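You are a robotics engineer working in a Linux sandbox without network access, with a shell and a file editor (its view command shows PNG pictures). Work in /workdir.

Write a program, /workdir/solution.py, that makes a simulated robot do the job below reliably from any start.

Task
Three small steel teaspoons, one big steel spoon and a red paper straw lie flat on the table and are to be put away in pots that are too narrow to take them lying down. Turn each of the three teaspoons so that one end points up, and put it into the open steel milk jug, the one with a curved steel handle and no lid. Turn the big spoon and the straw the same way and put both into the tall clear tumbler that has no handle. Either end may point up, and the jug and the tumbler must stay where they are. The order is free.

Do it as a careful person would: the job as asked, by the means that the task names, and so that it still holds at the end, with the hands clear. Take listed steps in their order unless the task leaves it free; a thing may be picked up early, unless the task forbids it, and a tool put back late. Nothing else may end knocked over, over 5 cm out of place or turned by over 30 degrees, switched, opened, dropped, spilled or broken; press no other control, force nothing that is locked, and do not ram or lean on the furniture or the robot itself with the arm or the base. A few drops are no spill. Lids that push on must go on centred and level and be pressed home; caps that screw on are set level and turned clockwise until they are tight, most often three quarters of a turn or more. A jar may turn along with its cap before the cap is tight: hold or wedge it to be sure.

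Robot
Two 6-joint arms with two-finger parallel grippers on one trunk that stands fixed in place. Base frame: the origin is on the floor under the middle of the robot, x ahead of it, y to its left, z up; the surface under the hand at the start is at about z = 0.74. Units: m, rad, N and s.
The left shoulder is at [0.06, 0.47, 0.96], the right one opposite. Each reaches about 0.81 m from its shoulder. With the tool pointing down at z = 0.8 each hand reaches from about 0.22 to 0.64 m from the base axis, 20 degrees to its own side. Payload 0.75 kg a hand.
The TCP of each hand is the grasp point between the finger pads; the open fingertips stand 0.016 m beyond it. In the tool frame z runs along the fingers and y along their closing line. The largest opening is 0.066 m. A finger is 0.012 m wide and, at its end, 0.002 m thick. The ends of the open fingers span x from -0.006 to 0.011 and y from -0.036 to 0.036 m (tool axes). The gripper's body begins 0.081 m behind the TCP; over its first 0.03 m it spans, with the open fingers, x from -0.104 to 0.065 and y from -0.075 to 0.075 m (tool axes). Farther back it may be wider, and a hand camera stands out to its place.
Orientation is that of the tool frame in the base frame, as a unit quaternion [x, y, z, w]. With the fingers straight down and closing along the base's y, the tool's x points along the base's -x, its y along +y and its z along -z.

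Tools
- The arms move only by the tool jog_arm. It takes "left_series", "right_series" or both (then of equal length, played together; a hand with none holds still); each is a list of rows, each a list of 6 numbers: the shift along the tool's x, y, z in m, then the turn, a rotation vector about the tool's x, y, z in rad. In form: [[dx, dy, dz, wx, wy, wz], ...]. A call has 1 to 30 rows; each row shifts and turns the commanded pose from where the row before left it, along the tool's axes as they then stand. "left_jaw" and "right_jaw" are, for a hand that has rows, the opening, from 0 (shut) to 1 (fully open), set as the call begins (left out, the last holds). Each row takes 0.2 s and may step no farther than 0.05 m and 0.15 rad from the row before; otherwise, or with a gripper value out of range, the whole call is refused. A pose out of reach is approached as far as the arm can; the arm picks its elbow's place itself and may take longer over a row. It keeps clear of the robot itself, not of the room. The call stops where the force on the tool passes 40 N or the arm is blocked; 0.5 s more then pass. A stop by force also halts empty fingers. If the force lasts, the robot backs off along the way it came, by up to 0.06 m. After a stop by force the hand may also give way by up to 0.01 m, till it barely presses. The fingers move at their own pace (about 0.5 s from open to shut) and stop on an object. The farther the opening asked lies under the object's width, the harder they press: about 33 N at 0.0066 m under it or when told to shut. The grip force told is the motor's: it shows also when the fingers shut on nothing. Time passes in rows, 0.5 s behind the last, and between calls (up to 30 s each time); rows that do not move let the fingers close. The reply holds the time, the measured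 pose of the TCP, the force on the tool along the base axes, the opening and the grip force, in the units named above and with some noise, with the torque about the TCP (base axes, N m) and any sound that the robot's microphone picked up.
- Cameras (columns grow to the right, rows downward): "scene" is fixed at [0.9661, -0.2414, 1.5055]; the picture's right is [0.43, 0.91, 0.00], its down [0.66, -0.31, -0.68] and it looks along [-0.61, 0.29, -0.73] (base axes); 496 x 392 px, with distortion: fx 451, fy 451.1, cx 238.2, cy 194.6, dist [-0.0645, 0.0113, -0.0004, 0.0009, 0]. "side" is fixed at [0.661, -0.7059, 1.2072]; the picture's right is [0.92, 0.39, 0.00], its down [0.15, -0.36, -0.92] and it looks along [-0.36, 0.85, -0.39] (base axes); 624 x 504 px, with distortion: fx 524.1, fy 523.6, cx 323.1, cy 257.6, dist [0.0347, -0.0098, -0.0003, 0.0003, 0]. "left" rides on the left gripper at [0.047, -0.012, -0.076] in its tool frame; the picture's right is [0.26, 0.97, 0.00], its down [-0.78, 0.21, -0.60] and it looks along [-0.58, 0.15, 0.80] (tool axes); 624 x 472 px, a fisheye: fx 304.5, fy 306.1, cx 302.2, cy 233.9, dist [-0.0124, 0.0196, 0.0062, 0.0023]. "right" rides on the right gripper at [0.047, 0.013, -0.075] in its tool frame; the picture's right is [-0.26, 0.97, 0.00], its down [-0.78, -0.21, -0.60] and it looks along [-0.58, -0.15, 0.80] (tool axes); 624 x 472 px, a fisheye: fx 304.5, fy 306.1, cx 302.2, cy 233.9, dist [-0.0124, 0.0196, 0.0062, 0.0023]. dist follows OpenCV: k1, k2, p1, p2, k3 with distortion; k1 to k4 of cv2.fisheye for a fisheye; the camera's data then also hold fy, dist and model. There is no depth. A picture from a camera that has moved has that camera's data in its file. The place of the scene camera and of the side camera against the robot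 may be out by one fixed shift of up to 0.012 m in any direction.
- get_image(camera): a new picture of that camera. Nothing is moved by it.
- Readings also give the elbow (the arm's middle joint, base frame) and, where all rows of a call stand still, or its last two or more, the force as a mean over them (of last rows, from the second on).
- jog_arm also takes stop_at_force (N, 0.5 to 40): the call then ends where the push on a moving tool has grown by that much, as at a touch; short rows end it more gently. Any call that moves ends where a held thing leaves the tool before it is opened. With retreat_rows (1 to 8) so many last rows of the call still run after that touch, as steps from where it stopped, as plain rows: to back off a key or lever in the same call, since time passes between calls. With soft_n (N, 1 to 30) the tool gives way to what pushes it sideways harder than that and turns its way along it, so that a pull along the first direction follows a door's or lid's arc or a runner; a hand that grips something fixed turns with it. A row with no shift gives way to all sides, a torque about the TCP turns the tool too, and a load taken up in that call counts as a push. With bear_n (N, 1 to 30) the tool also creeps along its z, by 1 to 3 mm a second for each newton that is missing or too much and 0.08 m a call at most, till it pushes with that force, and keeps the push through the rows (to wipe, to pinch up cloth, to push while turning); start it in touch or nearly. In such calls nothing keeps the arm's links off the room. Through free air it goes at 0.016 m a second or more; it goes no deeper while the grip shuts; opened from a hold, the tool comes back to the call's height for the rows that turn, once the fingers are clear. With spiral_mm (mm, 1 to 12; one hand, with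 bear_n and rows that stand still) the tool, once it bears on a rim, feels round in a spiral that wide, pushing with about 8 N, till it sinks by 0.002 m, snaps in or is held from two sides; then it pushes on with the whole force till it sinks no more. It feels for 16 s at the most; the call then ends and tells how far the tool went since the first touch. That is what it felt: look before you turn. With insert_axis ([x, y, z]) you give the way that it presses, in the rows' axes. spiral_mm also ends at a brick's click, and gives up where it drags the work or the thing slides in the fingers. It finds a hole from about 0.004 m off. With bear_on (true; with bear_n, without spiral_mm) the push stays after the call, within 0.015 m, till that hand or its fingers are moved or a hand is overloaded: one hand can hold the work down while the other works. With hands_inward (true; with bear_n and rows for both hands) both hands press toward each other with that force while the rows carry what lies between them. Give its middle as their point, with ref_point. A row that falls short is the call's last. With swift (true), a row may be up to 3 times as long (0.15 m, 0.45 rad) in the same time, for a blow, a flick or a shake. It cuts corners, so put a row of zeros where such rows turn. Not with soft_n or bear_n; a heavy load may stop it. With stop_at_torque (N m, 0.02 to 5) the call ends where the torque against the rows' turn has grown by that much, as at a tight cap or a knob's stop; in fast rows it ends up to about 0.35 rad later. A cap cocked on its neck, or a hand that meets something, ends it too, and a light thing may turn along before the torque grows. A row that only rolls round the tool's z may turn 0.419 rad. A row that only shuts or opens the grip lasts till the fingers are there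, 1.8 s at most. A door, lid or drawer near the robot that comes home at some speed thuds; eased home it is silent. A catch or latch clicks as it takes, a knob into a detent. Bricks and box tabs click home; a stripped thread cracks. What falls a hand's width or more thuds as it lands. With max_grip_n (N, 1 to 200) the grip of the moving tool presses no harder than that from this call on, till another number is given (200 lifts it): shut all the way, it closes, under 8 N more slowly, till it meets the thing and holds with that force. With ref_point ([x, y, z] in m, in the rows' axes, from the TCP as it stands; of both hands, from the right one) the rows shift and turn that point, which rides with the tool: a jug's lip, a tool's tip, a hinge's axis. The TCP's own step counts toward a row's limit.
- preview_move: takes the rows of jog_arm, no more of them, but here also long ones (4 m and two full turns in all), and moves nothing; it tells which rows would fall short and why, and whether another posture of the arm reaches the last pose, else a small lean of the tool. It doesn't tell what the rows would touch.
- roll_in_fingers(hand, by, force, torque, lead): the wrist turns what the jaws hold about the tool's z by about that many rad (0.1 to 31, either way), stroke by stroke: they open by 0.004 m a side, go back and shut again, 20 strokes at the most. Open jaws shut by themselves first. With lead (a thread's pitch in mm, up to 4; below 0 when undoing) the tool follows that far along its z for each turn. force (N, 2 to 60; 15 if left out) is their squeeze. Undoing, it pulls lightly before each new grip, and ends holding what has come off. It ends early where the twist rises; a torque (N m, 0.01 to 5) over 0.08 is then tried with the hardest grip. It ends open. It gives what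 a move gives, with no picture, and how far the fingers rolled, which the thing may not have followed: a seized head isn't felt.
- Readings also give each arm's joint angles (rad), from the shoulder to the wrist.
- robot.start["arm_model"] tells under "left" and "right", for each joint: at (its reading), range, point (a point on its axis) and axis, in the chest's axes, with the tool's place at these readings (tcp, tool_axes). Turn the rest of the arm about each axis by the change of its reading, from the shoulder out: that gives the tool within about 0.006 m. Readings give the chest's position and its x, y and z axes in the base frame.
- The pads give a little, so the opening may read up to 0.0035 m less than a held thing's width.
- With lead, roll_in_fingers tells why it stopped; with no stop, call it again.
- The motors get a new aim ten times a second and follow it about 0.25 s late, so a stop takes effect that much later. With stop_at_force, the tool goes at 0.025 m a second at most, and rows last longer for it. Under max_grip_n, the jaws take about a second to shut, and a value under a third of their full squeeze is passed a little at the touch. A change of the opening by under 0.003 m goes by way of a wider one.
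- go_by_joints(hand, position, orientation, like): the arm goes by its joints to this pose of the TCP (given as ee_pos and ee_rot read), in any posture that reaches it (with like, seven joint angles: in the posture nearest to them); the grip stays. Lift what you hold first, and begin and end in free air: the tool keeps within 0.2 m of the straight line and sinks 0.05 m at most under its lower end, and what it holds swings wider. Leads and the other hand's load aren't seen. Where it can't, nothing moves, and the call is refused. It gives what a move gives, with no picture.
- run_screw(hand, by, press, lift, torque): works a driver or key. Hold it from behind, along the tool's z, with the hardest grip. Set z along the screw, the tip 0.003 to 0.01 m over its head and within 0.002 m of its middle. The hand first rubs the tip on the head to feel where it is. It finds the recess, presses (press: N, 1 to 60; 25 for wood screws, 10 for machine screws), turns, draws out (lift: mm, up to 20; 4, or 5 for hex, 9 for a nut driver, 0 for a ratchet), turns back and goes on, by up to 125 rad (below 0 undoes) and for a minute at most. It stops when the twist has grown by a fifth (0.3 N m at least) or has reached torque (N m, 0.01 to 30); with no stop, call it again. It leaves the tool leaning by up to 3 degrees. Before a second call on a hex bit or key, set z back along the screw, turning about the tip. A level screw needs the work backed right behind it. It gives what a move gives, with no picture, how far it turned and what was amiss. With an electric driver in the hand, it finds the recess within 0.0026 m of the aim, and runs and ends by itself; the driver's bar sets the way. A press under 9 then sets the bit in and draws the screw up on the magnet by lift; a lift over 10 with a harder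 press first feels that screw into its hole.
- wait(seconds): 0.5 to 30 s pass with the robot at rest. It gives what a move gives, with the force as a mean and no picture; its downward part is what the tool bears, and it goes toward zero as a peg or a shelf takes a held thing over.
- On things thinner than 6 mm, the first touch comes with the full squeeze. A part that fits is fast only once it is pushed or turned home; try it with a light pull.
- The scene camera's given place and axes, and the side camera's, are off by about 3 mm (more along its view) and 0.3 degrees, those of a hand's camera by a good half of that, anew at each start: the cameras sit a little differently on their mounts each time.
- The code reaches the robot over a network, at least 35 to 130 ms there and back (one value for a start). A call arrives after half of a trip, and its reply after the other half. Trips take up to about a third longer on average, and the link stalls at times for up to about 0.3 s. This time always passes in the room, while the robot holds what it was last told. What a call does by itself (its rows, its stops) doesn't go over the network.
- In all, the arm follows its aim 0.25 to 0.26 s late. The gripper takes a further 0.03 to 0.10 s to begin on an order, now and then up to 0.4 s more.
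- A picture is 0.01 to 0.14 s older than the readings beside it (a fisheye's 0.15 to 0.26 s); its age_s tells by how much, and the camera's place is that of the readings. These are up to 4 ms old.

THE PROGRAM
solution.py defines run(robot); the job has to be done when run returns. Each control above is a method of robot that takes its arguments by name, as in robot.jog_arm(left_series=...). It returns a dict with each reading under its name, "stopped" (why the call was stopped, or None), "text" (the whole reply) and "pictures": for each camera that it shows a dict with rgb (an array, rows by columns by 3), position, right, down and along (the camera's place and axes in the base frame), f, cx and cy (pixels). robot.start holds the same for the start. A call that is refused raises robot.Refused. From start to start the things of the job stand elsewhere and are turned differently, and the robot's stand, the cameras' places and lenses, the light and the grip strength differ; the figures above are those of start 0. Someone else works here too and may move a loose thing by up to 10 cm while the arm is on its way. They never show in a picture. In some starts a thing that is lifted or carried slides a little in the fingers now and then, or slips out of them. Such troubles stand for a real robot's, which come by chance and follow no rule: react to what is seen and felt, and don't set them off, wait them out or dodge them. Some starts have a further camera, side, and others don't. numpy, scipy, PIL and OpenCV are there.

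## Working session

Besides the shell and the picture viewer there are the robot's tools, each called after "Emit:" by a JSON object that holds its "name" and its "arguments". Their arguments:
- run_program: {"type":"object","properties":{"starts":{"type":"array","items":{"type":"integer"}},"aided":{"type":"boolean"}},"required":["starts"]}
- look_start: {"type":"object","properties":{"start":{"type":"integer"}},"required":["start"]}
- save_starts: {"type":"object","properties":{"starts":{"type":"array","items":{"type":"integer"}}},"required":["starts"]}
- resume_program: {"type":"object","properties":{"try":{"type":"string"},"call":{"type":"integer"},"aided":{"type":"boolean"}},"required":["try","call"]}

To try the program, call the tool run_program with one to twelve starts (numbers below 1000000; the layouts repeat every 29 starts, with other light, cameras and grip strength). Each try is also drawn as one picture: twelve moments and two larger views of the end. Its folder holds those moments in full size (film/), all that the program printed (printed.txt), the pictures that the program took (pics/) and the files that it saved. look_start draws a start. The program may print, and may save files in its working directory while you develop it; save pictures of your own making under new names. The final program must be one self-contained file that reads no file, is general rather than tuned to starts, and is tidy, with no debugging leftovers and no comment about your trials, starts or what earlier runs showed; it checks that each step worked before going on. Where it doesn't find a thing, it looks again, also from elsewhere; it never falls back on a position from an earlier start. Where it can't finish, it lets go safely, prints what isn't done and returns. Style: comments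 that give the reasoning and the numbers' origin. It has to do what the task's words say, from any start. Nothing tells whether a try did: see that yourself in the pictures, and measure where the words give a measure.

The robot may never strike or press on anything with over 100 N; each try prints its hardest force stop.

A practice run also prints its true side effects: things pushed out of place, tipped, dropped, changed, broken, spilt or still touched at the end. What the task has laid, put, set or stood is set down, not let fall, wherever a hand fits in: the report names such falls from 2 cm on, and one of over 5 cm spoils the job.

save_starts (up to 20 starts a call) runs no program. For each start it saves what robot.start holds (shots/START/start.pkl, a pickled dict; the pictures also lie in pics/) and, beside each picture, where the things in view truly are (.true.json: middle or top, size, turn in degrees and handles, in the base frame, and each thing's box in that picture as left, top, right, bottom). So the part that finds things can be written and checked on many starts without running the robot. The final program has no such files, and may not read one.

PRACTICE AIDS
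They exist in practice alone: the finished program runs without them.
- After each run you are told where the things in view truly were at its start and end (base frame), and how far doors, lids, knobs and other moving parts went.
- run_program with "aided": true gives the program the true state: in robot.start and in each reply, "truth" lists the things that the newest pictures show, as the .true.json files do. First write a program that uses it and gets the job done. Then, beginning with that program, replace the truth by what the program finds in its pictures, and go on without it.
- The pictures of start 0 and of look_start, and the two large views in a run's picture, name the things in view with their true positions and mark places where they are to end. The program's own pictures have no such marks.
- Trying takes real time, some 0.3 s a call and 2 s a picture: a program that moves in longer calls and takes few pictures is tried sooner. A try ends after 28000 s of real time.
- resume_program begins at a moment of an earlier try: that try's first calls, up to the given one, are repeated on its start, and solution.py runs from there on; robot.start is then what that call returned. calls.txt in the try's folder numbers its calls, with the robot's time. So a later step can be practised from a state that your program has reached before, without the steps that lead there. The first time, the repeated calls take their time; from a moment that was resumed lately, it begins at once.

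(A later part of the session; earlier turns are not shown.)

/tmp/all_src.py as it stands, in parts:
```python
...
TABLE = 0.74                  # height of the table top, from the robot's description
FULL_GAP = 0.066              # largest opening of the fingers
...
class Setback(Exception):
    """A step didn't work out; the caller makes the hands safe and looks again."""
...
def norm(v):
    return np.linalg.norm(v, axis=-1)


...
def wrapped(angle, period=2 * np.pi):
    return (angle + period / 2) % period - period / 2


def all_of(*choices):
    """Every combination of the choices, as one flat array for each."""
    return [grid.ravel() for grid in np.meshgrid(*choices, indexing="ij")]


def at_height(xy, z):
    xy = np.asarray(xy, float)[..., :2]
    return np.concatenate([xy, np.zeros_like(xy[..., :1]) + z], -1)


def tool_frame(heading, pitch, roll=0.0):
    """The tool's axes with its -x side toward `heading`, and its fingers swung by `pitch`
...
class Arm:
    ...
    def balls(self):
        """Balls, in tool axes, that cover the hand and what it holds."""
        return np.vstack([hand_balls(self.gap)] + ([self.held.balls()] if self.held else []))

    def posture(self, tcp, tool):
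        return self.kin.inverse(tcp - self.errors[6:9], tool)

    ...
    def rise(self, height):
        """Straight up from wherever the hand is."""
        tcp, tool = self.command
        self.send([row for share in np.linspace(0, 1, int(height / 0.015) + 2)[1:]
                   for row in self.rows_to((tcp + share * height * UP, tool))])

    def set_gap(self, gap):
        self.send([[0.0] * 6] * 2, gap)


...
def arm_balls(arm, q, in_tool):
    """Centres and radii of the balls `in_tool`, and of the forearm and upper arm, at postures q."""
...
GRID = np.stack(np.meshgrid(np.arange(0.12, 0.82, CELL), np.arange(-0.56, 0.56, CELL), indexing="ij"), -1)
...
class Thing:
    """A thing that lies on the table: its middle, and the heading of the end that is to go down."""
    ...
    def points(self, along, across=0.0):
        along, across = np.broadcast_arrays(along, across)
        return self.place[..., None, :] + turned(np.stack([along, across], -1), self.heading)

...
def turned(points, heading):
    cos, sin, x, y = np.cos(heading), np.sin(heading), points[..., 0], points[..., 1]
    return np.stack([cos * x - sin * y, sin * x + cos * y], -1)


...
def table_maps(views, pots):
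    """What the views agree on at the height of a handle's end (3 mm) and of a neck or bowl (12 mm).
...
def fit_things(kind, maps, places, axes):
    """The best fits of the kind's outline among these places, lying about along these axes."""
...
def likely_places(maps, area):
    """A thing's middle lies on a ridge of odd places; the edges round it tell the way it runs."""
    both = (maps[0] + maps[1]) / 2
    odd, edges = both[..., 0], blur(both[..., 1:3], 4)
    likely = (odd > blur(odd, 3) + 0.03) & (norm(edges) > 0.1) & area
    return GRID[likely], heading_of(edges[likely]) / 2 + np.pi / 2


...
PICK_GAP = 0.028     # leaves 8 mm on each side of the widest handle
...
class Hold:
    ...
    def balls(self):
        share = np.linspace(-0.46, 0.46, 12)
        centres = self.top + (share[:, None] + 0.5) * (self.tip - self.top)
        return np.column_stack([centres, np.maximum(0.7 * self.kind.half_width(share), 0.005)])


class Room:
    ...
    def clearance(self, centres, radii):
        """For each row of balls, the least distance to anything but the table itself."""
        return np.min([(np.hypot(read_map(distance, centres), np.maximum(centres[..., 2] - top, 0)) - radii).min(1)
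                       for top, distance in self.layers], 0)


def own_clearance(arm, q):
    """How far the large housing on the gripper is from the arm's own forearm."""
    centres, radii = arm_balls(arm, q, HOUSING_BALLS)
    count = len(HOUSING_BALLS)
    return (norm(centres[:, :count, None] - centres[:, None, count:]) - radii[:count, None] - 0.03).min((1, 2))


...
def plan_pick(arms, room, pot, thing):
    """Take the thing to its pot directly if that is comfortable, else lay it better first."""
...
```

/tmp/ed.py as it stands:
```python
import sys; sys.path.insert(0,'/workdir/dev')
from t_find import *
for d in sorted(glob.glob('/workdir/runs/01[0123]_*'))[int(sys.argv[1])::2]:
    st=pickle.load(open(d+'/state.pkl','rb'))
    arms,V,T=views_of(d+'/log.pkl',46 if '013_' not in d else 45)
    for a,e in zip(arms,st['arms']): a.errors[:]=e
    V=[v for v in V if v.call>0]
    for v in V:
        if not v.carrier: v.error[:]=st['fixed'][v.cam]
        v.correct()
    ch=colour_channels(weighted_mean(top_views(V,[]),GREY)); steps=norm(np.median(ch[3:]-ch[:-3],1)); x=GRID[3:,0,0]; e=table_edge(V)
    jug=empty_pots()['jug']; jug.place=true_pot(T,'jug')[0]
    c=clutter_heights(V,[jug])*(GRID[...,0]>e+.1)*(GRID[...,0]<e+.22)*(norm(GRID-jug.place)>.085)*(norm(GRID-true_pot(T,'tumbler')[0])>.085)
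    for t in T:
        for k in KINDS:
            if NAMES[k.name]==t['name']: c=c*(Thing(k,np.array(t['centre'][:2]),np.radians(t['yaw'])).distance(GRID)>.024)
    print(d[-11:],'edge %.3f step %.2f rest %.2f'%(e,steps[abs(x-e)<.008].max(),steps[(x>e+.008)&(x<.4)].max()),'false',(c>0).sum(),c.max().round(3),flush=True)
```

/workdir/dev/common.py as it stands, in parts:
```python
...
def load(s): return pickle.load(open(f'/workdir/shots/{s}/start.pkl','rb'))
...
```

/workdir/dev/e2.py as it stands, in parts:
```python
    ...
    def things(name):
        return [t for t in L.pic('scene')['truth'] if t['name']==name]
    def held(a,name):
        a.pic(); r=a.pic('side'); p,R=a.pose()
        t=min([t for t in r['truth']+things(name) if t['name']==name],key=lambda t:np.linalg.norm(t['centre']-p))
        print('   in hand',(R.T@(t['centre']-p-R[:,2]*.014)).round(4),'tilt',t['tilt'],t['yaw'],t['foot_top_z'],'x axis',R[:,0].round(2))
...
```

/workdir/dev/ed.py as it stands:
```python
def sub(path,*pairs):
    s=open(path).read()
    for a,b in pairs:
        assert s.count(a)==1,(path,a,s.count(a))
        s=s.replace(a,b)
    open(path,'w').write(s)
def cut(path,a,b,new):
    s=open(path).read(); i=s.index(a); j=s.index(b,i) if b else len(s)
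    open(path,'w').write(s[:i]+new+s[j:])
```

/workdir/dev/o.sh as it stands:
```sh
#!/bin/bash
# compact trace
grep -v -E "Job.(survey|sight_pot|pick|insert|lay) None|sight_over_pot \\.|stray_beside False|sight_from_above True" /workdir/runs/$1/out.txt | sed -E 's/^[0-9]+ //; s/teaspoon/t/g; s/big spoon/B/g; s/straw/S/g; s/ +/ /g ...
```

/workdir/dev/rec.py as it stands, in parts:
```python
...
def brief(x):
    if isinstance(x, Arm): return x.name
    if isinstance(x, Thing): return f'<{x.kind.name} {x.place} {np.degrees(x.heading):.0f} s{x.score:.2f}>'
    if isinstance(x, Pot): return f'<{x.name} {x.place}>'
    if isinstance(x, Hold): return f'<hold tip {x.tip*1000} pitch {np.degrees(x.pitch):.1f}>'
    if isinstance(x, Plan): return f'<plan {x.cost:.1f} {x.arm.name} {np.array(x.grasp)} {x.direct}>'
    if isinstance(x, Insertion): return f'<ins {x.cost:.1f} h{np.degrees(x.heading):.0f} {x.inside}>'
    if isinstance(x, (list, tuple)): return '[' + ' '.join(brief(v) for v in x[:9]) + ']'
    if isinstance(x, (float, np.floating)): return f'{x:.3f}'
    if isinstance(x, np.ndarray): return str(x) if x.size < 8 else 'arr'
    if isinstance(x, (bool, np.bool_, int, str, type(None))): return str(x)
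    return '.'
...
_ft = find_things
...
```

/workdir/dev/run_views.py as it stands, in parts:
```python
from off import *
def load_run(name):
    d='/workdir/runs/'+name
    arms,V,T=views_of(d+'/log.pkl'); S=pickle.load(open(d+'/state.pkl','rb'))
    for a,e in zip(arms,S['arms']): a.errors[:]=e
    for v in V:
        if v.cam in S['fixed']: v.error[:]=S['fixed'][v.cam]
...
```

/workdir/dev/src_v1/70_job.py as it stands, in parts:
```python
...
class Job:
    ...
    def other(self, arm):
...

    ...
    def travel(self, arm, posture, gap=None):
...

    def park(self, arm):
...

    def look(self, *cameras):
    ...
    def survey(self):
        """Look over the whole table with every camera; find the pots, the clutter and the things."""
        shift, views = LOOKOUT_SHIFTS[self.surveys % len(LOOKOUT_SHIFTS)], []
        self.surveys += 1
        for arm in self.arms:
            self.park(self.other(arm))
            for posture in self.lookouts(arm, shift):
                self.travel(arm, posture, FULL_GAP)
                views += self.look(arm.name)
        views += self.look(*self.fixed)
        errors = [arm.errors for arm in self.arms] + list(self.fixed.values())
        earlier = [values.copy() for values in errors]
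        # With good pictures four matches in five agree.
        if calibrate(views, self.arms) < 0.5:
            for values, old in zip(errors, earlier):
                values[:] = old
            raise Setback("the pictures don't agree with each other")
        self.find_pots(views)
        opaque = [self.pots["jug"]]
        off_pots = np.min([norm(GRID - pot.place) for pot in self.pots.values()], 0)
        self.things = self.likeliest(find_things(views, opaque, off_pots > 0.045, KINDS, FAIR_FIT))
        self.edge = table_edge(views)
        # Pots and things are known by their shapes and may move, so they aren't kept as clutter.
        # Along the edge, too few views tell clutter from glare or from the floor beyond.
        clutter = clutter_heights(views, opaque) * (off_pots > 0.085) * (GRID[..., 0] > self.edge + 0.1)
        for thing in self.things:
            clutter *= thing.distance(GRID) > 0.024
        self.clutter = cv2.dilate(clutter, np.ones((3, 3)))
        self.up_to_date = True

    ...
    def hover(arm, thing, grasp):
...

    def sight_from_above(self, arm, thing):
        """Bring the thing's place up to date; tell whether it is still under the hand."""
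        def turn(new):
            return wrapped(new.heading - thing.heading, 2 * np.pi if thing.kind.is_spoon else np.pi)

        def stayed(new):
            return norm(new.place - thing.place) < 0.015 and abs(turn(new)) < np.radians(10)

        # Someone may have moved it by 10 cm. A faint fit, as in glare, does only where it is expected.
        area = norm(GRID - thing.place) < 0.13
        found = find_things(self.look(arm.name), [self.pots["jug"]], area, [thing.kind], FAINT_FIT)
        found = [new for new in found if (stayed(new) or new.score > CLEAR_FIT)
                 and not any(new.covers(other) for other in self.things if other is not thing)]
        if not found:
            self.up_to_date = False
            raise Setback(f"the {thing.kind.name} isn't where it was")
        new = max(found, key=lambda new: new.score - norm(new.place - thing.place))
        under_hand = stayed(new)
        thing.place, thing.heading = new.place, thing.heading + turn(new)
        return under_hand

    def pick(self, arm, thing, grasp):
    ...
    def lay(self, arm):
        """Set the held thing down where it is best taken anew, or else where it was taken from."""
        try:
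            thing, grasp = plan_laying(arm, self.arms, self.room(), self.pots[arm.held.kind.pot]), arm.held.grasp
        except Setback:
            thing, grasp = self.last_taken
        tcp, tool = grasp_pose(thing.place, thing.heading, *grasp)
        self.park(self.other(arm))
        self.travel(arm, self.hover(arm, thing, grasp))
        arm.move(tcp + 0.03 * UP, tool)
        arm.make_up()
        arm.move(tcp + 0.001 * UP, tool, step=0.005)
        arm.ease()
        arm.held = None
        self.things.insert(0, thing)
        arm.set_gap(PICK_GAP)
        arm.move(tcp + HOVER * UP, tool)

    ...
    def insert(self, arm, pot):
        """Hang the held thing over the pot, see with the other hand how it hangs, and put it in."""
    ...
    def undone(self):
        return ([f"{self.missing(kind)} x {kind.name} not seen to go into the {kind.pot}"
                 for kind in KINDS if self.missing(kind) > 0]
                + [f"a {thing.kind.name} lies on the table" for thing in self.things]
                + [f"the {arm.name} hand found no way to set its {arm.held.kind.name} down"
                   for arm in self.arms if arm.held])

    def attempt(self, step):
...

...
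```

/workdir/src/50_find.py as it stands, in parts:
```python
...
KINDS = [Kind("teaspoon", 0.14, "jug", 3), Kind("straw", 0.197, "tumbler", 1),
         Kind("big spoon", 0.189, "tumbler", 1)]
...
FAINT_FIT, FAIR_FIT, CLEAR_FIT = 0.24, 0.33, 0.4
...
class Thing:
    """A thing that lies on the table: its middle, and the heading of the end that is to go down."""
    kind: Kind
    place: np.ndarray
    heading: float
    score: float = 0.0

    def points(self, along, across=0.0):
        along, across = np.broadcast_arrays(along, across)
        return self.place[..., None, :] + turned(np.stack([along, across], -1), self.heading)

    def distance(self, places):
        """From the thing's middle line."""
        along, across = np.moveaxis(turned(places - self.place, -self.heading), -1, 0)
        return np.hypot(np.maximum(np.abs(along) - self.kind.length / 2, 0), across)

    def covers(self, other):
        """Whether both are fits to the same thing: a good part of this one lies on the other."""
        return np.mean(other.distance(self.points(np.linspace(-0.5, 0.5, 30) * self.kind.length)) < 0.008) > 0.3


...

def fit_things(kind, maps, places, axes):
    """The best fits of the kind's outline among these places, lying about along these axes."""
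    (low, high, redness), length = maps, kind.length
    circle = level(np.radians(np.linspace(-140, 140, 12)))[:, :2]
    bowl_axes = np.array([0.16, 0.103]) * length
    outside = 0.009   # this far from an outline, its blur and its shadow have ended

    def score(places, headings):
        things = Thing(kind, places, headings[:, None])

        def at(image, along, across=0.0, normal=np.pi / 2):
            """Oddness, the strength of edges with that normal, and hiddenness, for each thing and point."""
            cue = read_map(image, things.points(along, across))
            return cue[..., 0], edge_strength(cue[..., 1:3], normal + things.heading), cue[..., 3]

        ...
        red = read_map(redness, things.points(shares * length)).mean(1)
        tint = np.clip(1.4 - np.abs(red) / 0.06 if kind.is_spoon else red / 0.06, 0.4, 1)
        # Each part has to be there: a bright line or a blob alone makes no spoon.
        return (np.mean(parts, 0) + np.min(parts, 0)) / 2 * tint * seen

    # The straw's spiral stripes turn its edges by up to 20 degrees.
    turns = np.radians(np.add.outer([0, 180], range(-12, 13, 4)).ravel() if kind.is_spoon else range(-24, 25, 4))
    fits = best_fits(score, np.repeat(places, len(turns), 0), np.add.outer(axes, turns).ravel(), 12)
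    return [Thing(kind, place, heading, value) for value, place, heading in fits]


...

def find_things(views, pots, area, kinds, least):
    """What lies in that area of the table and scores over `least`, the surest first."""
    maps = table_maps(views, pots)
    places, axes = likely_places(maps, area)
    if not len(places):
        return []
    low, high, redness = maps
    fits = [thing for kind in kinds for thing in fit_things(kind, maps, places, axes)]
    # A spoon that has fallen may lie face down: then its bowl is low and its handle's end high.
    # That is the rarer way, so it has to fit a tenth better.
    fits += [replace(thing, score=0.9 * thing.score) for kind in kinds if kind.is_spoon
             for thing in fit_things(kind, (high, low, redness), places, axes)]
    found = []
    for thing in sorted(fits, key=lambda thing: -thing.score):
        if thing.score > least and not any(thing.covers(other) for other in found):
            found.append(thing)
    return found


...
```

```bash
cd /workdir && python3 - <<'EOF'
import sys; sys.path.insert(0,'dev')
from ed import sub
sub('src/50_find.py',
 ('''    """A thing that lies on the table: its middle, and the heading of the end that is to go down."""
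    kind: Kind
    place: np.ndarray
    heading: float
    score: float = 0.0
''','''    """A thing that lies on the table: its middle, the heading of the end that is to go down, and
    how well its outline fits (1 where the robot has laid it)."""
    kind: Kind
    place: np.ndarray
    heading: float
    score: float = 1.0
'''))
sub('src/70_job.py',
 ("off_pots > 0.045, KINDS, FAIR_FIT))","off_pots > 0.045, KINDS, FAINT_FIT))"),
 ('''        # Someone may have moved it by 10 cm. A faint fit, as in glare, does only where it is expected.
''','''        # Someone may have moved it by 10 cm. A faint fit, as in glare, does only where a fair one
        # was before; what showed but faintly from afar has to show clearly now.
'''),
 ('''if (stayed(new) or new.score > CLEAR_FIT)
''','''if (new.score > CLEAR_FIT or (stayed(new) and thing.score > FAIR_FIT))
'''),
 ('''        thing.place, thing.heading = new.place, thing.heading + turn(new)
''','''        thing.place, thing.heading = new.place, thing.heading + turn(new)
        thing.score = max(thing.score, new.score)
'''),
 ('''lies on the table" for thing in self.things]''','''lies on the table" for thing in self.things if thing.score > FAIR_FIT]'''))
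EOF
cat > dev/flip.py <<'EOF'


# practice fixture: before the job, tip spoons out of the hand sideways so that some land face down
_work = Job.work
def tip_out(s, thing):
    room = s.room(thing); plan = plan_pick(s.arms, room, s.pots[thing.kind.pot], thing); arm = plan.arm
    s.park(s.other(arm))
    s.travel(arm, s.hover(arm, thing, plan.grasp), FULL_GAP)
    if not s.sight_from_above(arm, thing): return
    s.travel(arm, s.hover(arm, thing, plan.grasp), PICK_GAP)
    s.pick(arm, thing, plan.grasp)
    x, y, h, r = all_of(np.arange(0.3, 0.5, 0.03), np.arange(-0.35, 0.36, 0.035), np.arange(0, 6.28, np.pi / 8), np.radians([-120, -105, -90, 90, 105, 120]))
    tool = tool_frame(h, arm.held.pitch + 0 * h, r); tcp = np.column_stack([x, y, 0 * x + 0.865])
    q = arm.posture(tcp, tool); ok = np.flatnonzero(~np.isnan(q).any(1)); q = q[ok]
    c, rad = arm_balls(arm, q, arm.balls()); room = s.room()
    shadow = at_height(tcp[ok, None] + arm.held.balls()[:, :3] @ np.swapaxes(tool[ok], 1, 2), TABLE)
    good = (room.clearance(c, rad) > 0.025) & ((c[..., 2] - rad).min(1) > TABLE + 0.025) & (own_clearance(arm, q) > 0.01) & (shadow[..., 0].min(1) > s.edge + 0.07)
    value = np.where(good, np.minimum(room.clearance(shadow, np.zeros(12)), 0.06) + 0.03 * np.abs(r[ok]) - 0.003 * np.abs(q - arm.goal).max(1), -9)
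    for k in (-value).argsort()[:40:4]:
        try: s.travel(arm, q[k]); break
        except Setback: pass
    else: raise Setback('fixture: no way')
    print('fixture roll', np.degrees(r[ok][k]).round(), file=OUT)
    arm.held = None; arm.set_gap(0.05); arm.rise(0.08); arm.in_step = False
def work(s):
    s.attempt(s.survey)
    for thing in [t for t in s.things if t.kind.is_spoon][1:]:
        s.attempt(lambda: tip_out(s, thing))
    s.up_to_date = False
    _work(s)
Job.work = work
EOF
grep -n "def make_ready" -A3 src/70_job.py | head -3; cat /tmp/fa.txt /tmp/fb.txt; python3 -c "
import pickle
for k in 'ab': R=pickle.load(open(f'/tmp/flip_{k}.pkl','rb')); print(len({r[0] for r in R}))"
```

```text
319:    def make_ready(self):
320-        """Bring both hands into free air and empty them, whatever they were in the middle of."""
321-        for arm in self.arms:
7
6
```

```bash
cd /workdir/dev; for i in $(seq 55); do [ -f /tmp/bash_jobs.1000/1e57e9992f74/rc ] && break; sleep 10; done; cat /tmp/fa.txt /tmp/fb.txt; cat > s_flip.py <<'EOF'
import pickle,numpy as np
R=sum((pickle.load(open(f'/tmp/flip_{k}.pkl','rb')) for k in 'ab'),[]); print(len({r[0] for r in R}),'runs')
for tag in ('survey','close','stray'):
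    r=[x for x in R if x[1]==tag]; sh=np.array([s for x in r for s in x[7]])
    print(tag,len(r),'true found',sum(x[3] for x in r),sum(x[4] for x in r),'changed',int((sh[:,0]>1e-6).sum()),'max shift mm',(sh[:,0].max()*1000).round(1),'deg',np.degrees(sh[:,1].max()).round(1),'least true',np.sort(sh[:,2])[:3].round(2))
    for k in (5,6):
        b=sorted([(x[k][0][0],x[k][0][1],x[k][0][2].round(2).tolist(),x[0][4:],x[2]) for x in r if x[k]],reverse=True)
        print('   false',('old','new')[k-5],'n>.24:',sum(v[0]>.24 for v in b),[(round(v[0],2),*v[1:]) for v in b[:4]])
EOF
python3 s_flip.py
```

```text
40 runs
survey 93 true found 242 243 changed 5 max shift mm 33.4 deg 178.0 least true [0.17 0.17 0.21]
   false old n>.24: 13 [(0.29, 'teaspoon', [0.63, -0.46], 'start113', 254), (0.28, 'teaspoon', [0.64, -0.47], 'start84', 230), (0.27, 'teaspoon', [0.66, -0.47], 'start84', 3), (0.27, 'teaspoon', [0.47, -0.53], 'start67', 3)]
   false new n>.24: 16 [(0.29, 'teaspoon', [0.63, -0.46], 'start113', 254), (0.28, 'teaspoon', [0.64, -0.47], 'start84', 230), (0.27, 'teaspoon', [0.73, -0.48], 'start60', 3), (0.27, 'teaspoon', [0.66, -0.47], 'start84', 3)]
close 217 true found 285 289 changed 44 max shift mm 47.8 deg 179.3 least true [0.15 0.15 0.15]
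   false old n>.24: 31 [(0.37, 'teaspoon', [0.33, -0.09], 'start58', 188), (0.36, 'teaspoon', [0.36, -0.1], 'start58', 115), (0.35, 'teaspoon', [0.3, -0.05], 'start81', 117), (0.35, 'teaspoon', [0.29, -0.1], 'start75', 75)]
   false new n>.24: 31 [(0.37, 'teaspoon', [0.33, -0.09], 'start58', 188), (0.36, 'teaspoon', [0.36, -0.1], 'start58', 115), (0.35, 'teaspoon', [0.3, -0.05], 'start81', 117), (0.35, 'teaspoon', [0.29, -0.1], 'start75', 75)]
stray 30 true found 13 14 changed 0 max shift mm 0.0 deg 0.0 least true [0.36 0.37 0.47]
   false old n>.24: 1 [(0.35, 'teaspoon', [0.55, -0.07], 'start105', 91), (0.22, 'teaspoon', [0.55, -0.07], 'start105', 126), (0.22, 'teaspoon', [0.55, -0.07], 'start105', 161), (0.21, 'teaspoon', [0.5, 0.03], 'start98', 111)]
   false new n>.24: 1 [(0.35, 'teaspoon', [0.55, -0.07], 'start105', 91), (0.22, 'teaspoon', [0.55, -0.07], 'start105', 126), (0.22, 'teaspoon', [0.55, -0.07], 'start105', 161), (0.21, 'teaspoon', [0.5, 0.03], 'start98', 111)]
```

```bash
cd /workdir/dev; python3 - <<'EOF'
import pickle,numpy as np
R=sum((pickle.load(open(f'/tmp/flip_{k}.pkl','rb')) for k in 'ab'),[])
for tag in ('survey','close'):
    L=sorted([(round(s[3],2),round(s[2],2),round(s[0]*1000,1),round(np.degrees(s[1]),1),x[0][9:],x[2]) for x in R if x[1]==tag for s in x[7] if s[0]>1e-6],reverse=True)
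    print(tag,[tuple(map(lambda v: float(v) if isinstance(v,np.floating) else v,l)) for l in L if l[0]>.2])
EOF
```

```text
survey [(0.59, 0.17, 13.8, 11.3, '68', 3), (0.56, 0.21, 31.2, 19.6, '84', 3), (0.21, 0.56, 31.2, 19.6, '84', 3)]
close [(0.74, 0.17, 10.8, 14.0, '125', 47), (0.71, 0.16, 12.0, 15.9, '67', 46), (0.69, 0.15, 15.4, 13.9, '135', 99), (0.67, 0.21, 11.2, 9.1, '85', 196), (0.66, 0.17, 14.9, 11.9, '76', 182), (0.66, 0.16, 14.0, 11.6, '76', 166), (0.65, 0.15, 14.3, 11.2, '68', 166), (0.63, 0.16, 47.8, 162.2, '73', 105), (0.59, 0.25, 12.4, 10.3, '105', 273), (0.57, 0.5, 2.0, 0.0, '105', 132), (0.54, 0.16, 15.4, 15.1, '113', 221), (0.53, 0.52, 9.5, 0.6, '79', 178), (0.51, 0.23, 14.7, 16.7, '71', 176), (0.48, 0.2, 10.9, 13.1, '71', 47), (0.46, 0.15, 17.0, 21.5, '48', 150), (0.39, 0.39, 8.0, 5.6, '121', 47), (0.36, 0.36, 1.3, 2.9, '72', 47), (0.33, 0.31, 1.9, 3.1, '82', 75), (0.32, 0.21, 24.9, 10.2, '73', 47), (0.29, 0.18, 26.8, 172.0, '76', 47), (0.28, 0.17, 27.9, 176.6, '105', 47), (0.25, 0.59, 12.4, 10.3, '105', 273), (0.23, 0.51, 14.7, 16.7, '71', 176), (0.23, 0.22, 1.7, 0.6, '71', 119), (0.22, 0.67, 12.4, 10.7, '85', 196), (0.22, 0.21, 1.7, 1.6, '85', 196), (0.21, 0.32, 24.9, 10.2, '73', 47)]
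```

```bash
cd /workdir && python3 - <<'EOF'
import sys; sys.path.insert(0,'dev')
from ed import sub
sub('src/50_find.py',
('''    # That is the rarer way, so it has to fit a tenth better.
    fits += [replace(thing, score=0.9 * thing.score) for kind in kinds if kind.is_spoon
''','''    # That matters only where several views have to agree; being rare, it has to fit a tenth better.
    fits += [replace(thing, score=0.9 * thing.score) for kind in kinds if kind.is_spoon and len(views) > 1
'''))
EOF
cat src/*.py dev/rec.py dev/flip.py > solution.py && python3 -c "import ast;ast.parse(open('solution.py').read())"; sed -n 1,200p dev/endtruth.py | head -30
```

```text
import sys,pickle,numpy as np
for name in sys.argv[1:]:
    L=pickle.load(open(f'/workdir/runs/{name}/log.pkl','rb')); T={}
    for c,kw,r in [x for x in L if x[0]=='get_image'][-14:]:
        for t in r.get('truth',[]):
            if 'spoon' in t['name'] or 'straw' in t['name']: T[t['name'][:3],tuple(np.round(t['centre'],3))]=1
    print(name,[(k[0],*map(float,k[1])) for k in T])
```

Emit:
{"name": "run_program", "arguments": {"starts": [503,532,535,536], "aided": true}}

```text
start 503: the program ran to its end; ended at 964 s after 480 calls; force stops 0; side effects: none; picture: runs/018_start503/film.png
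truly, at the start (base frame, m): teaspoon middle [0.37, -0.021, 0.747], turned -10.0 degrees; steel milk jug middle [0.52, -0.017, 0.795], turned 2.0 degrees; teaspoon middle [0.399, 0.08, 0.747], turned 11.0 degrees; teaspoon middle [0.388, 0.222, 0.747], turned 97.0 degrees; dessert spoon middle [0.342, -0.11, 0.749], turned 162.0 degrees; tall tumbler middle [0.661, -0.055, 0.798], turned -36.0 degrees; paper straw middle [0.476, -0.302, 0.743], turned 93.0 degrees; frother switch middle [0.525, -0.41, 0.769], slid to 0.0 (shut 0.0, open 0.008); battery milk frother middle [0.525, -0.399, 0.753], turned -90.0 degrees; espresso cup middle [0.68, -0.27, 0.768], turned -120.0 degrees
truly, at the end (base frame, m): teaspoon middle [0.48, -0.025, 0.813], turned 54.0 degrees; steel milk jug middle [0.52, -0.017, 0.795], turned 2.0 degrees; teaspoon middle [0.515, -0.022, 0.811], turned 147.0 degrees; teaspoon middle [0.493, -0.006, 0.805], turned 27.0 degrees; dessert spoon middle [0.672, -0.038, 0.832], turned -124.0 degrees; tall tumbler middle [0.661, -0.055, 0.798], turned -36.0 degrees; paper straw middle [0.682, -0.062, 0.837], turned -37.0 degrees; frother switch middle [0.525, -0.41, 0.769], slid to 0.0 (shut 0.0, open 0.008); battery milk frother middle [0.525, -0.399, 0.753], turned -90.0 degrees; frother whisk middle [0.525, -0.53, 0.753], turned to -0.0 degrees (shut 0.0, open 360.0)
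truly, parts that move: frother switch slides from 0 (shut) to 8 (open) mm: 0 at the start, 0 to 0 on the way, 0 at the end; frother whisk turns from 0 (shut) to 360 (open) degrees: -0 at the start, -0 to -0 on the way, -0 at the end; moka pot lid turns from 0 (shut) to 112 (open) degrees: -0 at the start, -0 to -0 on the way, -0 at the end; hot plate dial turns from -170 (shut) to 0 (open) degrees: -170 at the start, -170 to -170 on the way, -170 at the end
the right arm stopped: stopped in row 16 (right hand): the held thing left the tool; the commanded pose is now the measured one
the jug isn't seen
All five things are put away.

start 532: the program ran to its end; ended at 845 s after 433 calls; force stops 0; side effects: none; picture: runs/018_start532/film.png
truly, at the start (base frame, m): teaspoon middle [0.37, -0.021, 0.747], turned -10.0 degrees; steel milk jug middle [0.52, -0.017, 0.795], turned 2.0 degrees; teaspoon middle [0.399, 0.08, 0.747], turned 11.0 degrees; teaspoon middle [0.388, 0.222, 0.747], turned 97.0 degrees; dessert spoon middle [0.342, -0.11, 0.749], turned 162.0 degrees; tall tumbler middle [0.661, -0.055, 0.798], turned -36.0 degrees; paper straw middle [0.476, -0.302, 0.743], turned 93.0 degrees; frother switch middle [0.525, -0.41, 0.769], slid to 0.0 (shut 0.0, open 0.008); battery milk frother middle [0.525, -0.399, 0.753], turned -90.0 degrees; espresso cup middle [0.68, -0.27, 0.768], turned -120.0 degrees
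truly, at the end (base frame, m): teaspoon middle [0.512, -0.018, 0.809], turned 154.0 degrees; steel milk jug middle [0.52, -0.017, 0.795], turned 2.0 degrees; teaspoon middle [0.51, -0.035, 0.811], turned 55.0 degrees; teaspoon middle [0.502, -0.041, 0.813], turned 108.0 degrees; dessert spoon middle [0.643, -0.039, 0.837], turned -40.0 degrees; tall tumbler middle [0.661, -0.055, 0.798], turned -36.0 degrees; paper straw middle [0.663, -0.027, 0.841], turned 40.0 degrees; frother switch middle [0.525, -0.41, 0.769], slid to 0.0 (shut 0.0, open 0.008); battery milk frother middle [0.525, -0.399, 0.753], turned -90.0 degrees; frother whisk middle [0.525, -0.53, 0.753], turned to -0.0 degrees (shut 0.0, open 360.0)
truly, parts that move: frother switch slides from 0 (shut) to 8 (open) mm: 0 at the start, 0 to 0 on the way, 0 at the end; frother whisk turns from 0 (shut) to 360 (open) degrees: -0 at the start, -0 to -0 on the way, -0 at the end; moka pot lid turns from 0 (shut) to 112 (open) degrees: -0 at the start, -0 to -0 on the way, -0 at the end; hot plate dial turns from -170 (shut) to 0 (open) degrees: -170 at the start, -170 to -170 on the way, -170 at the end
the big spoon can't be stood in the tumbler from this grip
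All five things are put away.

start 535: the program ran to its end; ended at 757 s after 384 calls; force stops 0; side effects: none; picture: runs/018_start535/film.png
truly, at the start (base frame, m): teaspoon middle [0.389, 0.016, 0.747], turned 97.0 degrees; steel milk jug middle [0.501, 0.115, 0.795], turned 170.0 degrees; teaspoon middle [0.272, 0.131, 0.747], turned -79.0 degrees; teaspoon middle [0.365, 0.303, 0.747], turned 119.0 degrees; dessert spoon middle [0.323, -0.116, 0.749], turned -177.0 degrees; tall tumbler middle [0.503, -0.06, 0.798], turned -77.0 degrees; paper straw middle [0.337, -0.274, 0.743], turned 83.0 degrees; frother switch middle [0.525, -0.36, 0.769], slid to 0.0 (shut 0.0, open 0.008); battery milk frother middle [0.525, -0.349, 0.753], turned -90.0 degrees
truly, at the end (base frame, m): teaspoon middle [0.525, 0.102, 0.805], turned -145.0 degrees; steel milk jug middle [0.501, 0.115, 0.795], turned 170.0 degrees; teaspoon middle [0.525, 0.113, 0.813], turned 175.0 degrees; teaspoon middle [0.54, 0.11, 0.81], turned 158.0 degrees; dessert spoon middle [0.516, -0.043, 0.832], turned -112.0 degrees; tall tumbler middle [0.503, -0.06, 0.798], turned -77.0 degrees; paper straw middle [0.501, -0.035, 0.839], turned 60.0 degrees; frother switch middle [0.525, -0.36, 0.769], slid to 0.0 (shut 0.0, open 0.008); battery milk frother middle [0.525, -0.349, 0.753], turned -90.0 degrees; frother whisk middle [0.525, -0.48, 0.753], turned to -0.0 degrees (shut 0.0, open 360.0)
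truly, parts that move: frother switch slides from 0 (shut) to 8 (open) mm: 0 at the start, 0 to 0 on the way, 0 at the end; frother whisk turns from 0 (shut) to 360 (open) degrees: -0 at the start, -0 to -0 on the way, -0 at the end; moka pot lid turns from 0 (shut) to 112 (open) degrees: -0 at the start, -0 to -0 on the way, -0 at the end
All five things are put away.

start 536: the program ran to its end; ended at 721 s after 358 calls; force stops 0; side effects: none; picture: runs/018_start536/film.png
truly, at the start (base frame, m): teaspoon middle [0.37, 0.01, 0.747], turned 0.0 degrees; steel milk jug middle [0.558, 0.086, 0.795], turned -40.0 degrees; teaspoon middle [0.359, 0.115, 0.747], turned 23.0 degrees; teaspoon middle [0.474, 0.272, 0.747], turned 91.0 degrees; dessert spoon middle [0.324, -0.09, 0.749], turned 21.0 degrees; tall tumbler middle [0.552, -0.152, 0.798], turned -171.0 degrees; paper straw middle [0.373, -0.276, 0.743], turned -133.0 degrees; frother switch middle [0.525, -0.36, 0.769], slid to 0.0 (shut 0.0, open 0.008); battery milk frother middle [0.525, -0.349, 0.753], turned -90.0 degrees
truly, at the end (base frame, m): teaspoon middle [0.551, 0.089, 0.81], turned 121.0 degrees; steel milk jug middle [0.558, 0.086, 0.795], turned -40.0 degrees; teaspoon middle [0.551, 0.084, 0.811], turned 106.0 degrees; teaspoon middle [0.557, 0.098, 0.808], turned 105.0 degrees; dessert spoon middle [0.569, -0.14, 0.831], turned -142.0 degrees; tall tumbler middle [0.552, -0.152, 0.798], turned -171.0 degrees; paper straw middle [0.567, -0.131, 0.839], turned 89.0 degrees; frother switch middle [0.525, -0.36, 0.769], slid to 0.0 (shut 0.0, open 0.008); battery milk frother middle [0.525, -0.349, 0.753], turned -90.0 degrees; frother whisk middle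 [0.525, -0.48, 0.753], turned to -0.0 degrees (shut 0.0, open 360.0)
truly, parts that move: frother switch slides from 0 (shut) to 8 (open) mm: 0 at the start, 0 to 0 on the way, 0 at the end; frother whisk turns from 0 (shut) to 360 (open) degrees: -0 at the start, -0 to -0 on the way, -0 at the end; moka pot lid turns from 0 (shut) to 112 (open) degrees: -0 at the start, -0 to -0 on the way, -0 at the end; hot plate dial turns from -170 (shut) to 0 (open) degrees: -170 at the start, -170 to -170 on the way, -170 at the end
All five things are put away.
```

```bash
cd /workdir && python3 - <<'EOF'
import pickle
for s in (503,532,535,536):
    L=pickle.load(open(f'runs/018_start{s}/log.pkl','rb')); seen={}
    for n,(c,kw,r) in enumerate(L):
        for t in r.get('truth',[]):
            if 'spoon' in t['name'] and t['centre'][2]<.77 and t['tilt']>5: seen.setdefault((t['name'][:3],round(t['centre'][0],2),round(t['centre'][1],2),round(t['tilt']/10)*10),n)
    print(s,seen)
EOF
for s in 503 532; do dev/o.sh 018_start$s | cut -c1-330 | awk '/calibrate/{n++} n>=2' | sed -E 's/ \| weak \[[^]]*\][^]]*\]//g; s/<hold tip \[[^]]*\]//g; s/table_edge [.0-9]+//'; done
```

```text
503 {('tea', 0.39, 0.22, 10): 53, ('tea', 0.43, 0.31, 180): 58, ('tea', 0.28, -0.28, 180): 74, ('tea', 0.29, -0.28, 180): 179, ('tea', 0.29, -0.29, 180): 180}
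532 {('tea', 0.43, 0.14, 10): 59, ('tea', 0.37, -0.02, 10): 71, ('tea', 0.39, -0.28, 10): 76, ('tea', 0.39, -0.28, 20): 77, ('des', 0.41, -0.16, 10): 92, ('tea', 0.39, 0.22, 10): 146, ('tea', 0.43, 0.15, 10): 182, ('tea', 0.39, -0.29, 20): 217, ('des', 0.41, -0.16, 20): 296, ('des', 0.49, -0.21, 90): 309, ('des', 0.5, -0.21, 90): 310, ('des', 0.49, -0.22, 20): 311, ('des', 0.49, -0.21, 20): 364}
535 {('tea', 0.26, 0.25, 180): 73, ('tea', 0.27, 0.25, 180): 231, ('tea', 0.33, 0.23, 180): 235, ('tea', 0.32, 0.23, 180): 236}
536 {('tea', 0.42, 0.28, 10): 59, ('tea', 0.47, 0.27, 10): 59, ('tea', 0.42, 0.29, 20): 169, ('tea', 0.39, 0.28, 20): 173, ('tea', 0.39, 0.28, 10): 184}
136 calibrate .839 | rim [.257 [.498 -.017] 3.140] | rim [.191 [.658 -.055] -.090]
136 F [<t [.395 .08 ] 12 s.61> <B [.341 -.13 ] 11 s.57> <S [.475 -.305] 91 s.57> <t [.281 -.285] 53 s.48> <t [.419 .306] 174 s.46>] |  | P 2.0 left [-.024 .209 0. 0. ] True>
140 F [<t [.395 .078] 11 s.75>] | I-20 | H [ pitch 16.0> .793] | rim [.168 [.499 -.015] 3.170] | I-20
172 F [] | P 4.2 right [-.024 .105 0. 0. ] True>
175 F [<t [.281 -.287] 51 s.42>] | I0 | H [ pitch 1.3> .814] | rim [.248 [.499 -.018] 3.000] | I0
207 F [] | P 2.8 left [-.024 .209 0. 0. ] True>
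210 F [<t [.419 .309] 172 s.26>] | I-20 | H [ pitch 15.9> .832] | rim [.126 [.496 -.016] 3.050] | I-20
252 F [] | P 1.0 right [.059 0. 3.142 0. ] True>
255 F [<S [.473 -.303] 91 s.52>] | I50
263 Job.sight_over_pot SETBACK the right arm stopped: stopped in row 16 (right hand): the held thing left the tool
263 Job.insert SETBACK the right arm stopped: stopped in row 16 (right hand): the held thing left the tool
308 calibrate .861 | rim [.135 [.497 -.019] 5.980]
308 Job.survey SETBACK the jug isn't seen
350 calibrate .852 | rim [.182 [.497 -.017] 3.120] | rim [.168 [.654 -.054] -.010]
350 F [<B [.341 -.129] 11 s.58> <S [.592 .065] 84 s.33>] |  | P 1.1 left [.071 .524 3.142 .14 ] False>
354 F [<S [.593 .063] 84 s.46>] | plan_laying <S [.39 .035] 22 s1.00> | P 1.9 right [-.071 .105 0. 0. ] True>
372 F [<S [.388 .033] 22 s.66>] | I20 | H [ pitch 6.3> .855] | rim [.209 [.655 -.052] .010] | I20 | stand .988 | P 1.4 right [-.032 .209 0. 0. ] True>
406 F [<B [.351 -.128] 10 s.52>] | I50 | H [ pitch 6.5> .753] | rim [.171 [.655 -.053] .030] | I50 | stand .973
479 calibrate .909 | rim [.162 [.499 -.019] .490] | rim [.171 [.658 -.056] .000]
479 F [] |  | 318
138 calibrate .807 | rim [.270 [.499 -.02 ] 3.070] | rim [.152 [.66 -.057] .070]
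138 F [<t [.386 .22 ] 97 s.71> <B [.407 -.165] 88 s.71> <t [.428 .143] 264 s.68> <t [.39 -.285] 130 s.68> <S [.473 -.302] 93 s.65>] |  | P 2.4 left [-.024 .209 0. 0. ] True>
142 F [<t [.386 .218] 97 s.73> <t [.428 .143] 262 s.32>] | I-75 | H [ pitch 12.0> .784] | rim [.268 [.501 -.016] 3.090] | I-75
174 F [<t [.429 .143] 264 s.60>] | P 2.1 left [-.024 .314 0. 0. ] True>
177 F [<t [.43 .145] 263 s.73>] | I-75 | H [ pitch 18.2> .805] | rim [.227 [.502 -.018] 3.120] | I-75
209 F [] | P 3.1 right [-.024 .314 0. 0. ] True>
212 F [<t [.389 -.286] 131 s.72> <t [.402 -.196] 270 s.36> <t [.476 -.31 ] 276 s.25>] | I-5 | H [ pitch 22.3> .840] | rim [.270 [.5 -.018] 3.070] | I-5
254 F [] | P 1.2 right [.059 0. 3.142 0. ] True>
257 F [<S [.474 -.304] 93 s.60>] | I55 | H [ pitch 2.0> .819] | rim [.185 [.655 -.055] .080] | I55 | stand .983 | P 1.4 right [-.032 .209 0. 0. ] True>
291 F [<B [.405 -.165] 88 s.72>] | I55 | H [ pitch 35.3> .869] | rim [.161 [.655 -.056] .190] | I45
306 Job.insert SETBACK the B can't be stood in the tumbler from this grip | plan_laying <B [.51 -.21] 338 s1.00>
356 calibrate .878 | rim [.246 [.499 -.021] 3.150] | rim [.093 [.659 -.059] .080]
356 F [<B [.487 -.219] 316 s.68>] |  | P 2.9 right [-.032 .209 0. 0. ] True>
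360 F [<B [.487 -.218] 316 s.69>] | I50 | H [ pitch 27.9> .855] | rim [.112 [.656 -.054] .150] | I50 | stand .939
432 calibrate .910 | rim [.237 [.499 -.021] 3.170] | rim [.109 [.657 -.056] -.050]
432 F [] |  | 291
```

```bash
cd /workdir/dev && cat > t_flip2.py <<'EOF'
from run_views import *
def one(name,call):
    arms,V,S=load_run(name); v=V[max(k for k in V if isinstance(k,int) and k<call)]
    e=[e for e in S['ev'] if e[0]=='Job.sight_from_above' and e[2]==call][0]; th=e[3][2]
    kind=[k for k in KINDS if k.name==th['kind']][0]
    maps=table_maps([v],[]); P,A=likely_places(maps,norm(GRID-th['place'])<.03); low,high,red=maps
    t=min((t for t in v.truth if 'spoon' in t['name']),key=lambda t:norm(th['place']-t['centre'][:2]))
    T=Thing(kind,np.array(t['centre'][:2]),np.radians(t['yaw'])); out=f"{name[9:]} {call} tilt {t['tilt']}"
    for m in (maps,(high,low,red)):
        f=max(fit_things(kind,m,P,A),key=lambda f:f.score)
        g=np.array([-.024]); d=turned(f.points(g)[0]-T.points(g)[0],-T.heading)*1000
        out+=f' | {f.score:.2f} err {d.round(1)} {np.degrees(wrapped(f.heading-T.heading)):.1f}'
    print(out)
for name,calls in (('018_start503',[175,210]),('018_start535',None),('012_start79',None),('014_start121',None)):
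    S=pickle.load(open(f'/workdir/runs/{name}/state.pkl','rb'))
    for e in S['ev']:
        if e[0]=='Job.sight_from_above' and 'spoon' in e[3][2]['kind'] and (e[2] in calls if calls else e[2]>130 or '121' in name): one(name,e[2])
import re
first=[];later=[]
for d in sorted(glob.glob('/workdir/runs/01[1-48]_*')):
    L=open(d+'/out.txt').read().splitlines(); k=0
    for i,l in enumerate(L):
        if ' calibrate ' in l:
            r=[[float(x) for x in re.findall(r'-?\d+\.\d+',m)] for m in L[i+1:i+3] if 'fit_rim' in m]
            if len(r)==2:
                if k==0: h0=r[0][3]; first.append((r[0][0],r[1][0]))
                else: later.append((r[0][0],r[1][0],abs(wrapped(r[0][3]-h0))))
                k+=1
first=np.array(first);later=np.array(later)
print('first',len(first),np.sort(first,0)[:4].T,'later',len(later),np.sort(later,0)[:4,:2].T,np.sort(later[:,2])[-5:])
EOF
python3 t_flip2.py
```

```text
503 175 tilt 176 | 0.42 err [-4.6  3.2] -1.1 | 0.62 err [-0.6  3.7] -0.9
503 210 tilt 176 | 0.26 err [8.1 0.6] -3.4 | 0.42 err [3.4 1.9] -0.2
535 140 tilt 0 | 0.72 err [ 0.2 -1.2] 0.4 | 0.64 err [ 1.3 -1.2] -0.0
535 175 tilt 0 | 0.66 err [ 2.9 -1. ] 0.4 | 0.44 err [ 5.4 -1. ] -0.5
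535 191 tilt 0 | 0.70 err [-4.   0.1] 0.8 | 0.60 err [0.5 0.2] 1.8
535 226 tilt 176 | 0.43 err [-12.   3.] -0.6 | 0.56 err [-1.3  3.2] 1.4
535 242 tilt 176 | 0.33 err [ 0.6 -0.9] -1.1 | 0.46 err [-1.  -1.6] 0.2
535 311 tilt 0 | 0.60 err [ 2.2 -2.2] -0.2 | 0.47 err [ 1.9 -3.6] -1.6
79 180 tilt 0 | 0.52 err [-1.5 -0.1] -0.0 | 0.59 err [8.  0.3] 0.6
79 237 tilt 14 | 0.48 err [-0.5 -0.4] 1.1 | 0.49 err [9.5 0.8] 1.3
79 253 tilt 17 | 0.58 err [-0.9  1.6] -2.2 | 0.47 err [4.7 1.6] -2.5
121 49 tilt 0 | 0.39 err [-0.   0.7] -3.3 | 0.43 err [ 7.8 -1.1] 2.3
121 65 tilt 18 | 0.27 err [-0.5 -0.6] -1.7 | 0.22 err [4.2 0. ] -2.1
121 101 tilt 0 | 0.66 err [-1.5 -0.4] -0.3 | 0.53 err [ 4.  -0.4] 1.0
121 117 tilt 0 | 0.56 err [1.3 0.9] -1.0 | 0.48 err [0.4 0.9] 0.2
121 153 tilt 0 | 0.69 err [1.  0.3] -0.1 | 0.48 err [1.9 1. ] -0.1
121 169 tilt 5 | 0.62 err [-0.7 -0.7] -0.4 | 0.57 err [ 4.  -0.7] 0.3
121 240 tilt 0 | 0.55 err [ 3.1 -0.1] -0.6 | 0.40 err [ 3.4 -0.6] -1.2Traceback (most recent call last):
  File "/workdir/dev/t_flip2.py", line 26, in <module>
    if k==0: h0=r[0][3]; first.append((r[0][0],r[1][0]))
                ~~~~^^^
IndexError: list index out of range
```

```bash
cd /workdir && python3 - <<'EOF'
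import re,glob,pickle,numpy as np
np.set_printoptions(precision=3,suppress=True)
w=lambda a:(a+np.pi)%(2*np.pi)-np.pi
first=[];later=[]
for d in sorted(glob.glob('/workdir/runs/01[1-48]_*')):
    L=open(d+'/out.txt').read().splitlines(); k=0
    yaw=[t['yaw'] for t in pickle.load(open(d+'/log.pkl','rb'))[0][2]['truth'] if 'jug' in t['name']][0]
    for i,l in enumerate(L):
        if ' calibrate ' in l:
            r=[[float(x) for x in re.findall(r'-?\d+\.\d*',m)] for m in L[i+1:i+3] if 'fit_rim' in m]
            if len(r)==2: (later if k else first).append((r[0][0],r[1][0],abs(w(r[0][3]-np.radians(yaw)-np.pi))))
            k+=1
for n,a in (('first',np.array(first)),('later',np.array(later))):
    print(n,len(a),'jug',np.sort(a[:,0])[:4],'tumbler',np.sort(a[:,1])[:4],'heading err',np.sort(a[:,2])[-5:])
import sys; sys.path.insert(0,'dev')
from ed import sub,cut
sub('src/50_find.py',
('''    """A thing that lies on the table: its middle, the heading of the end that is to go down, and
    how well its outline fits (1 where the robot has laid it)."""
''','''    """A thing that lies on the table: its middle, the heading of the end that is to go down, how
    well its outline fits (1 where the robot has laid it), and whether it has fallen on its face."""
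'''),
('''    score: float = 1.0
''','''    score: float = 1.0
    face_down: bool = False
'''),
('''def fit_things(kind, maps, places, axes):''','''def fit_things(kind, face_down, maps, places, axes):'''),
('''    (low, high, redness), length = maps, kind.length
''','''    (low, high, redness), length = maps, kind.length
    if face_down:
        # The bowl's rim then lies on the table, and the handle's end stands off it.
        low, high = high, low
'''),
('''    return [Thing(kind, place, heading, value) for value, place, heading in fits]
''','''    # Face down is the rarer way to lie, so it has to fit a tenth better.
    return [Thing(kind, place, heading, value * (0.9 if face_down else 1), face_down)
            for value, place, heading in fits]
'''),
('''def find_things(views, pots, area, kinds, least):''','''def find_things(views, pots, area, kinds, least, faces_down=(False, True)):'''))
cut('src/50_find.py',"    low, high, redness = maps\n    fits = [thing","    found = []\n    for thing in sorted(fits",
'''    fits = [thing for kind, face_down in product(kinds, faces_down) if kind.is_spoon or not face_down
            for thing in fit_things(kind, face_down, maps, places, axes)]
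''')
sub('src/70_job.py',
('''        found = find_things(self.look(arm.name), [self.pots["jug"]], area, [thing.kind], FAINT_FIT)
''','''        found = find_things(self.look(arm.name), [self.pots["jug"]], area, [thing.kind], FAINT_FIT,
                            [thing.face_down])
'''),
('''        # Someone may have moved it by 10 cm. A faint fit, as in glare, does only where a fair one
        # was before; what showed but faintly from afar has to show clearly now.
        area = norm(GRID - thing.place) < 0.13
''','''        # Someone may have moved it by 10 cm. Which way up it lies, only a survey's many views tell.
        area = norm(GRID - thing.place) < 0.13
'''),
('''        found = [new for new in found if (new.score > CLEAR_FIT''','''        # A faint fit, as in glare, does only where a fair one was before.
        found = [new for new in found if (new.score > CLEAR_FIT'''),
('''        self.things.insert(0, thing)
''','''        self.things.insert(0, replace(thing, face_down=self.last_taken[0].face_down))
'''))
sub('dev/rec.py',
("def find_things(views, pots, area, kinds, least):\n    f = _ft(views, pots, area, kinds, min(least, .22))","def find_things(views, pots, area, kinds, least, *a):\n    f = _ft(views, pots, area, kinds, min(least, .22), *a)"),
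("s{x.score:.2f}>'","s{x.score:.2f}{\"D\"*x.face_down}>'"))
EOF
grep -n "find_things\|fit_rim" dev/mock.py | head
```

```text
first 44 jug [0.269 0.27  0.272 0.274] tumbler [0.126 0.134 0.136 0.139] heading err [0.083 0.097 0.122 0.138 0.175]
later 63 jug [0.162 0.17  0.182 0.185] tumbler [0.093 0.109 0.114 0.115] heading err [2.332 2.563 2.686 2.755 2.885]
32:def find_things(views,pots,area,kinds,least):
37:def fit_rim(pot,*a): return .2,pot.place+rng.normal(0,.002,2),pot.heading
40:for _f in (table_edge,calibrate,clutter_heights,find_things,sight_hold,fit_rim,sight_standing): setattr(_off,_f.__name__,_f)
```

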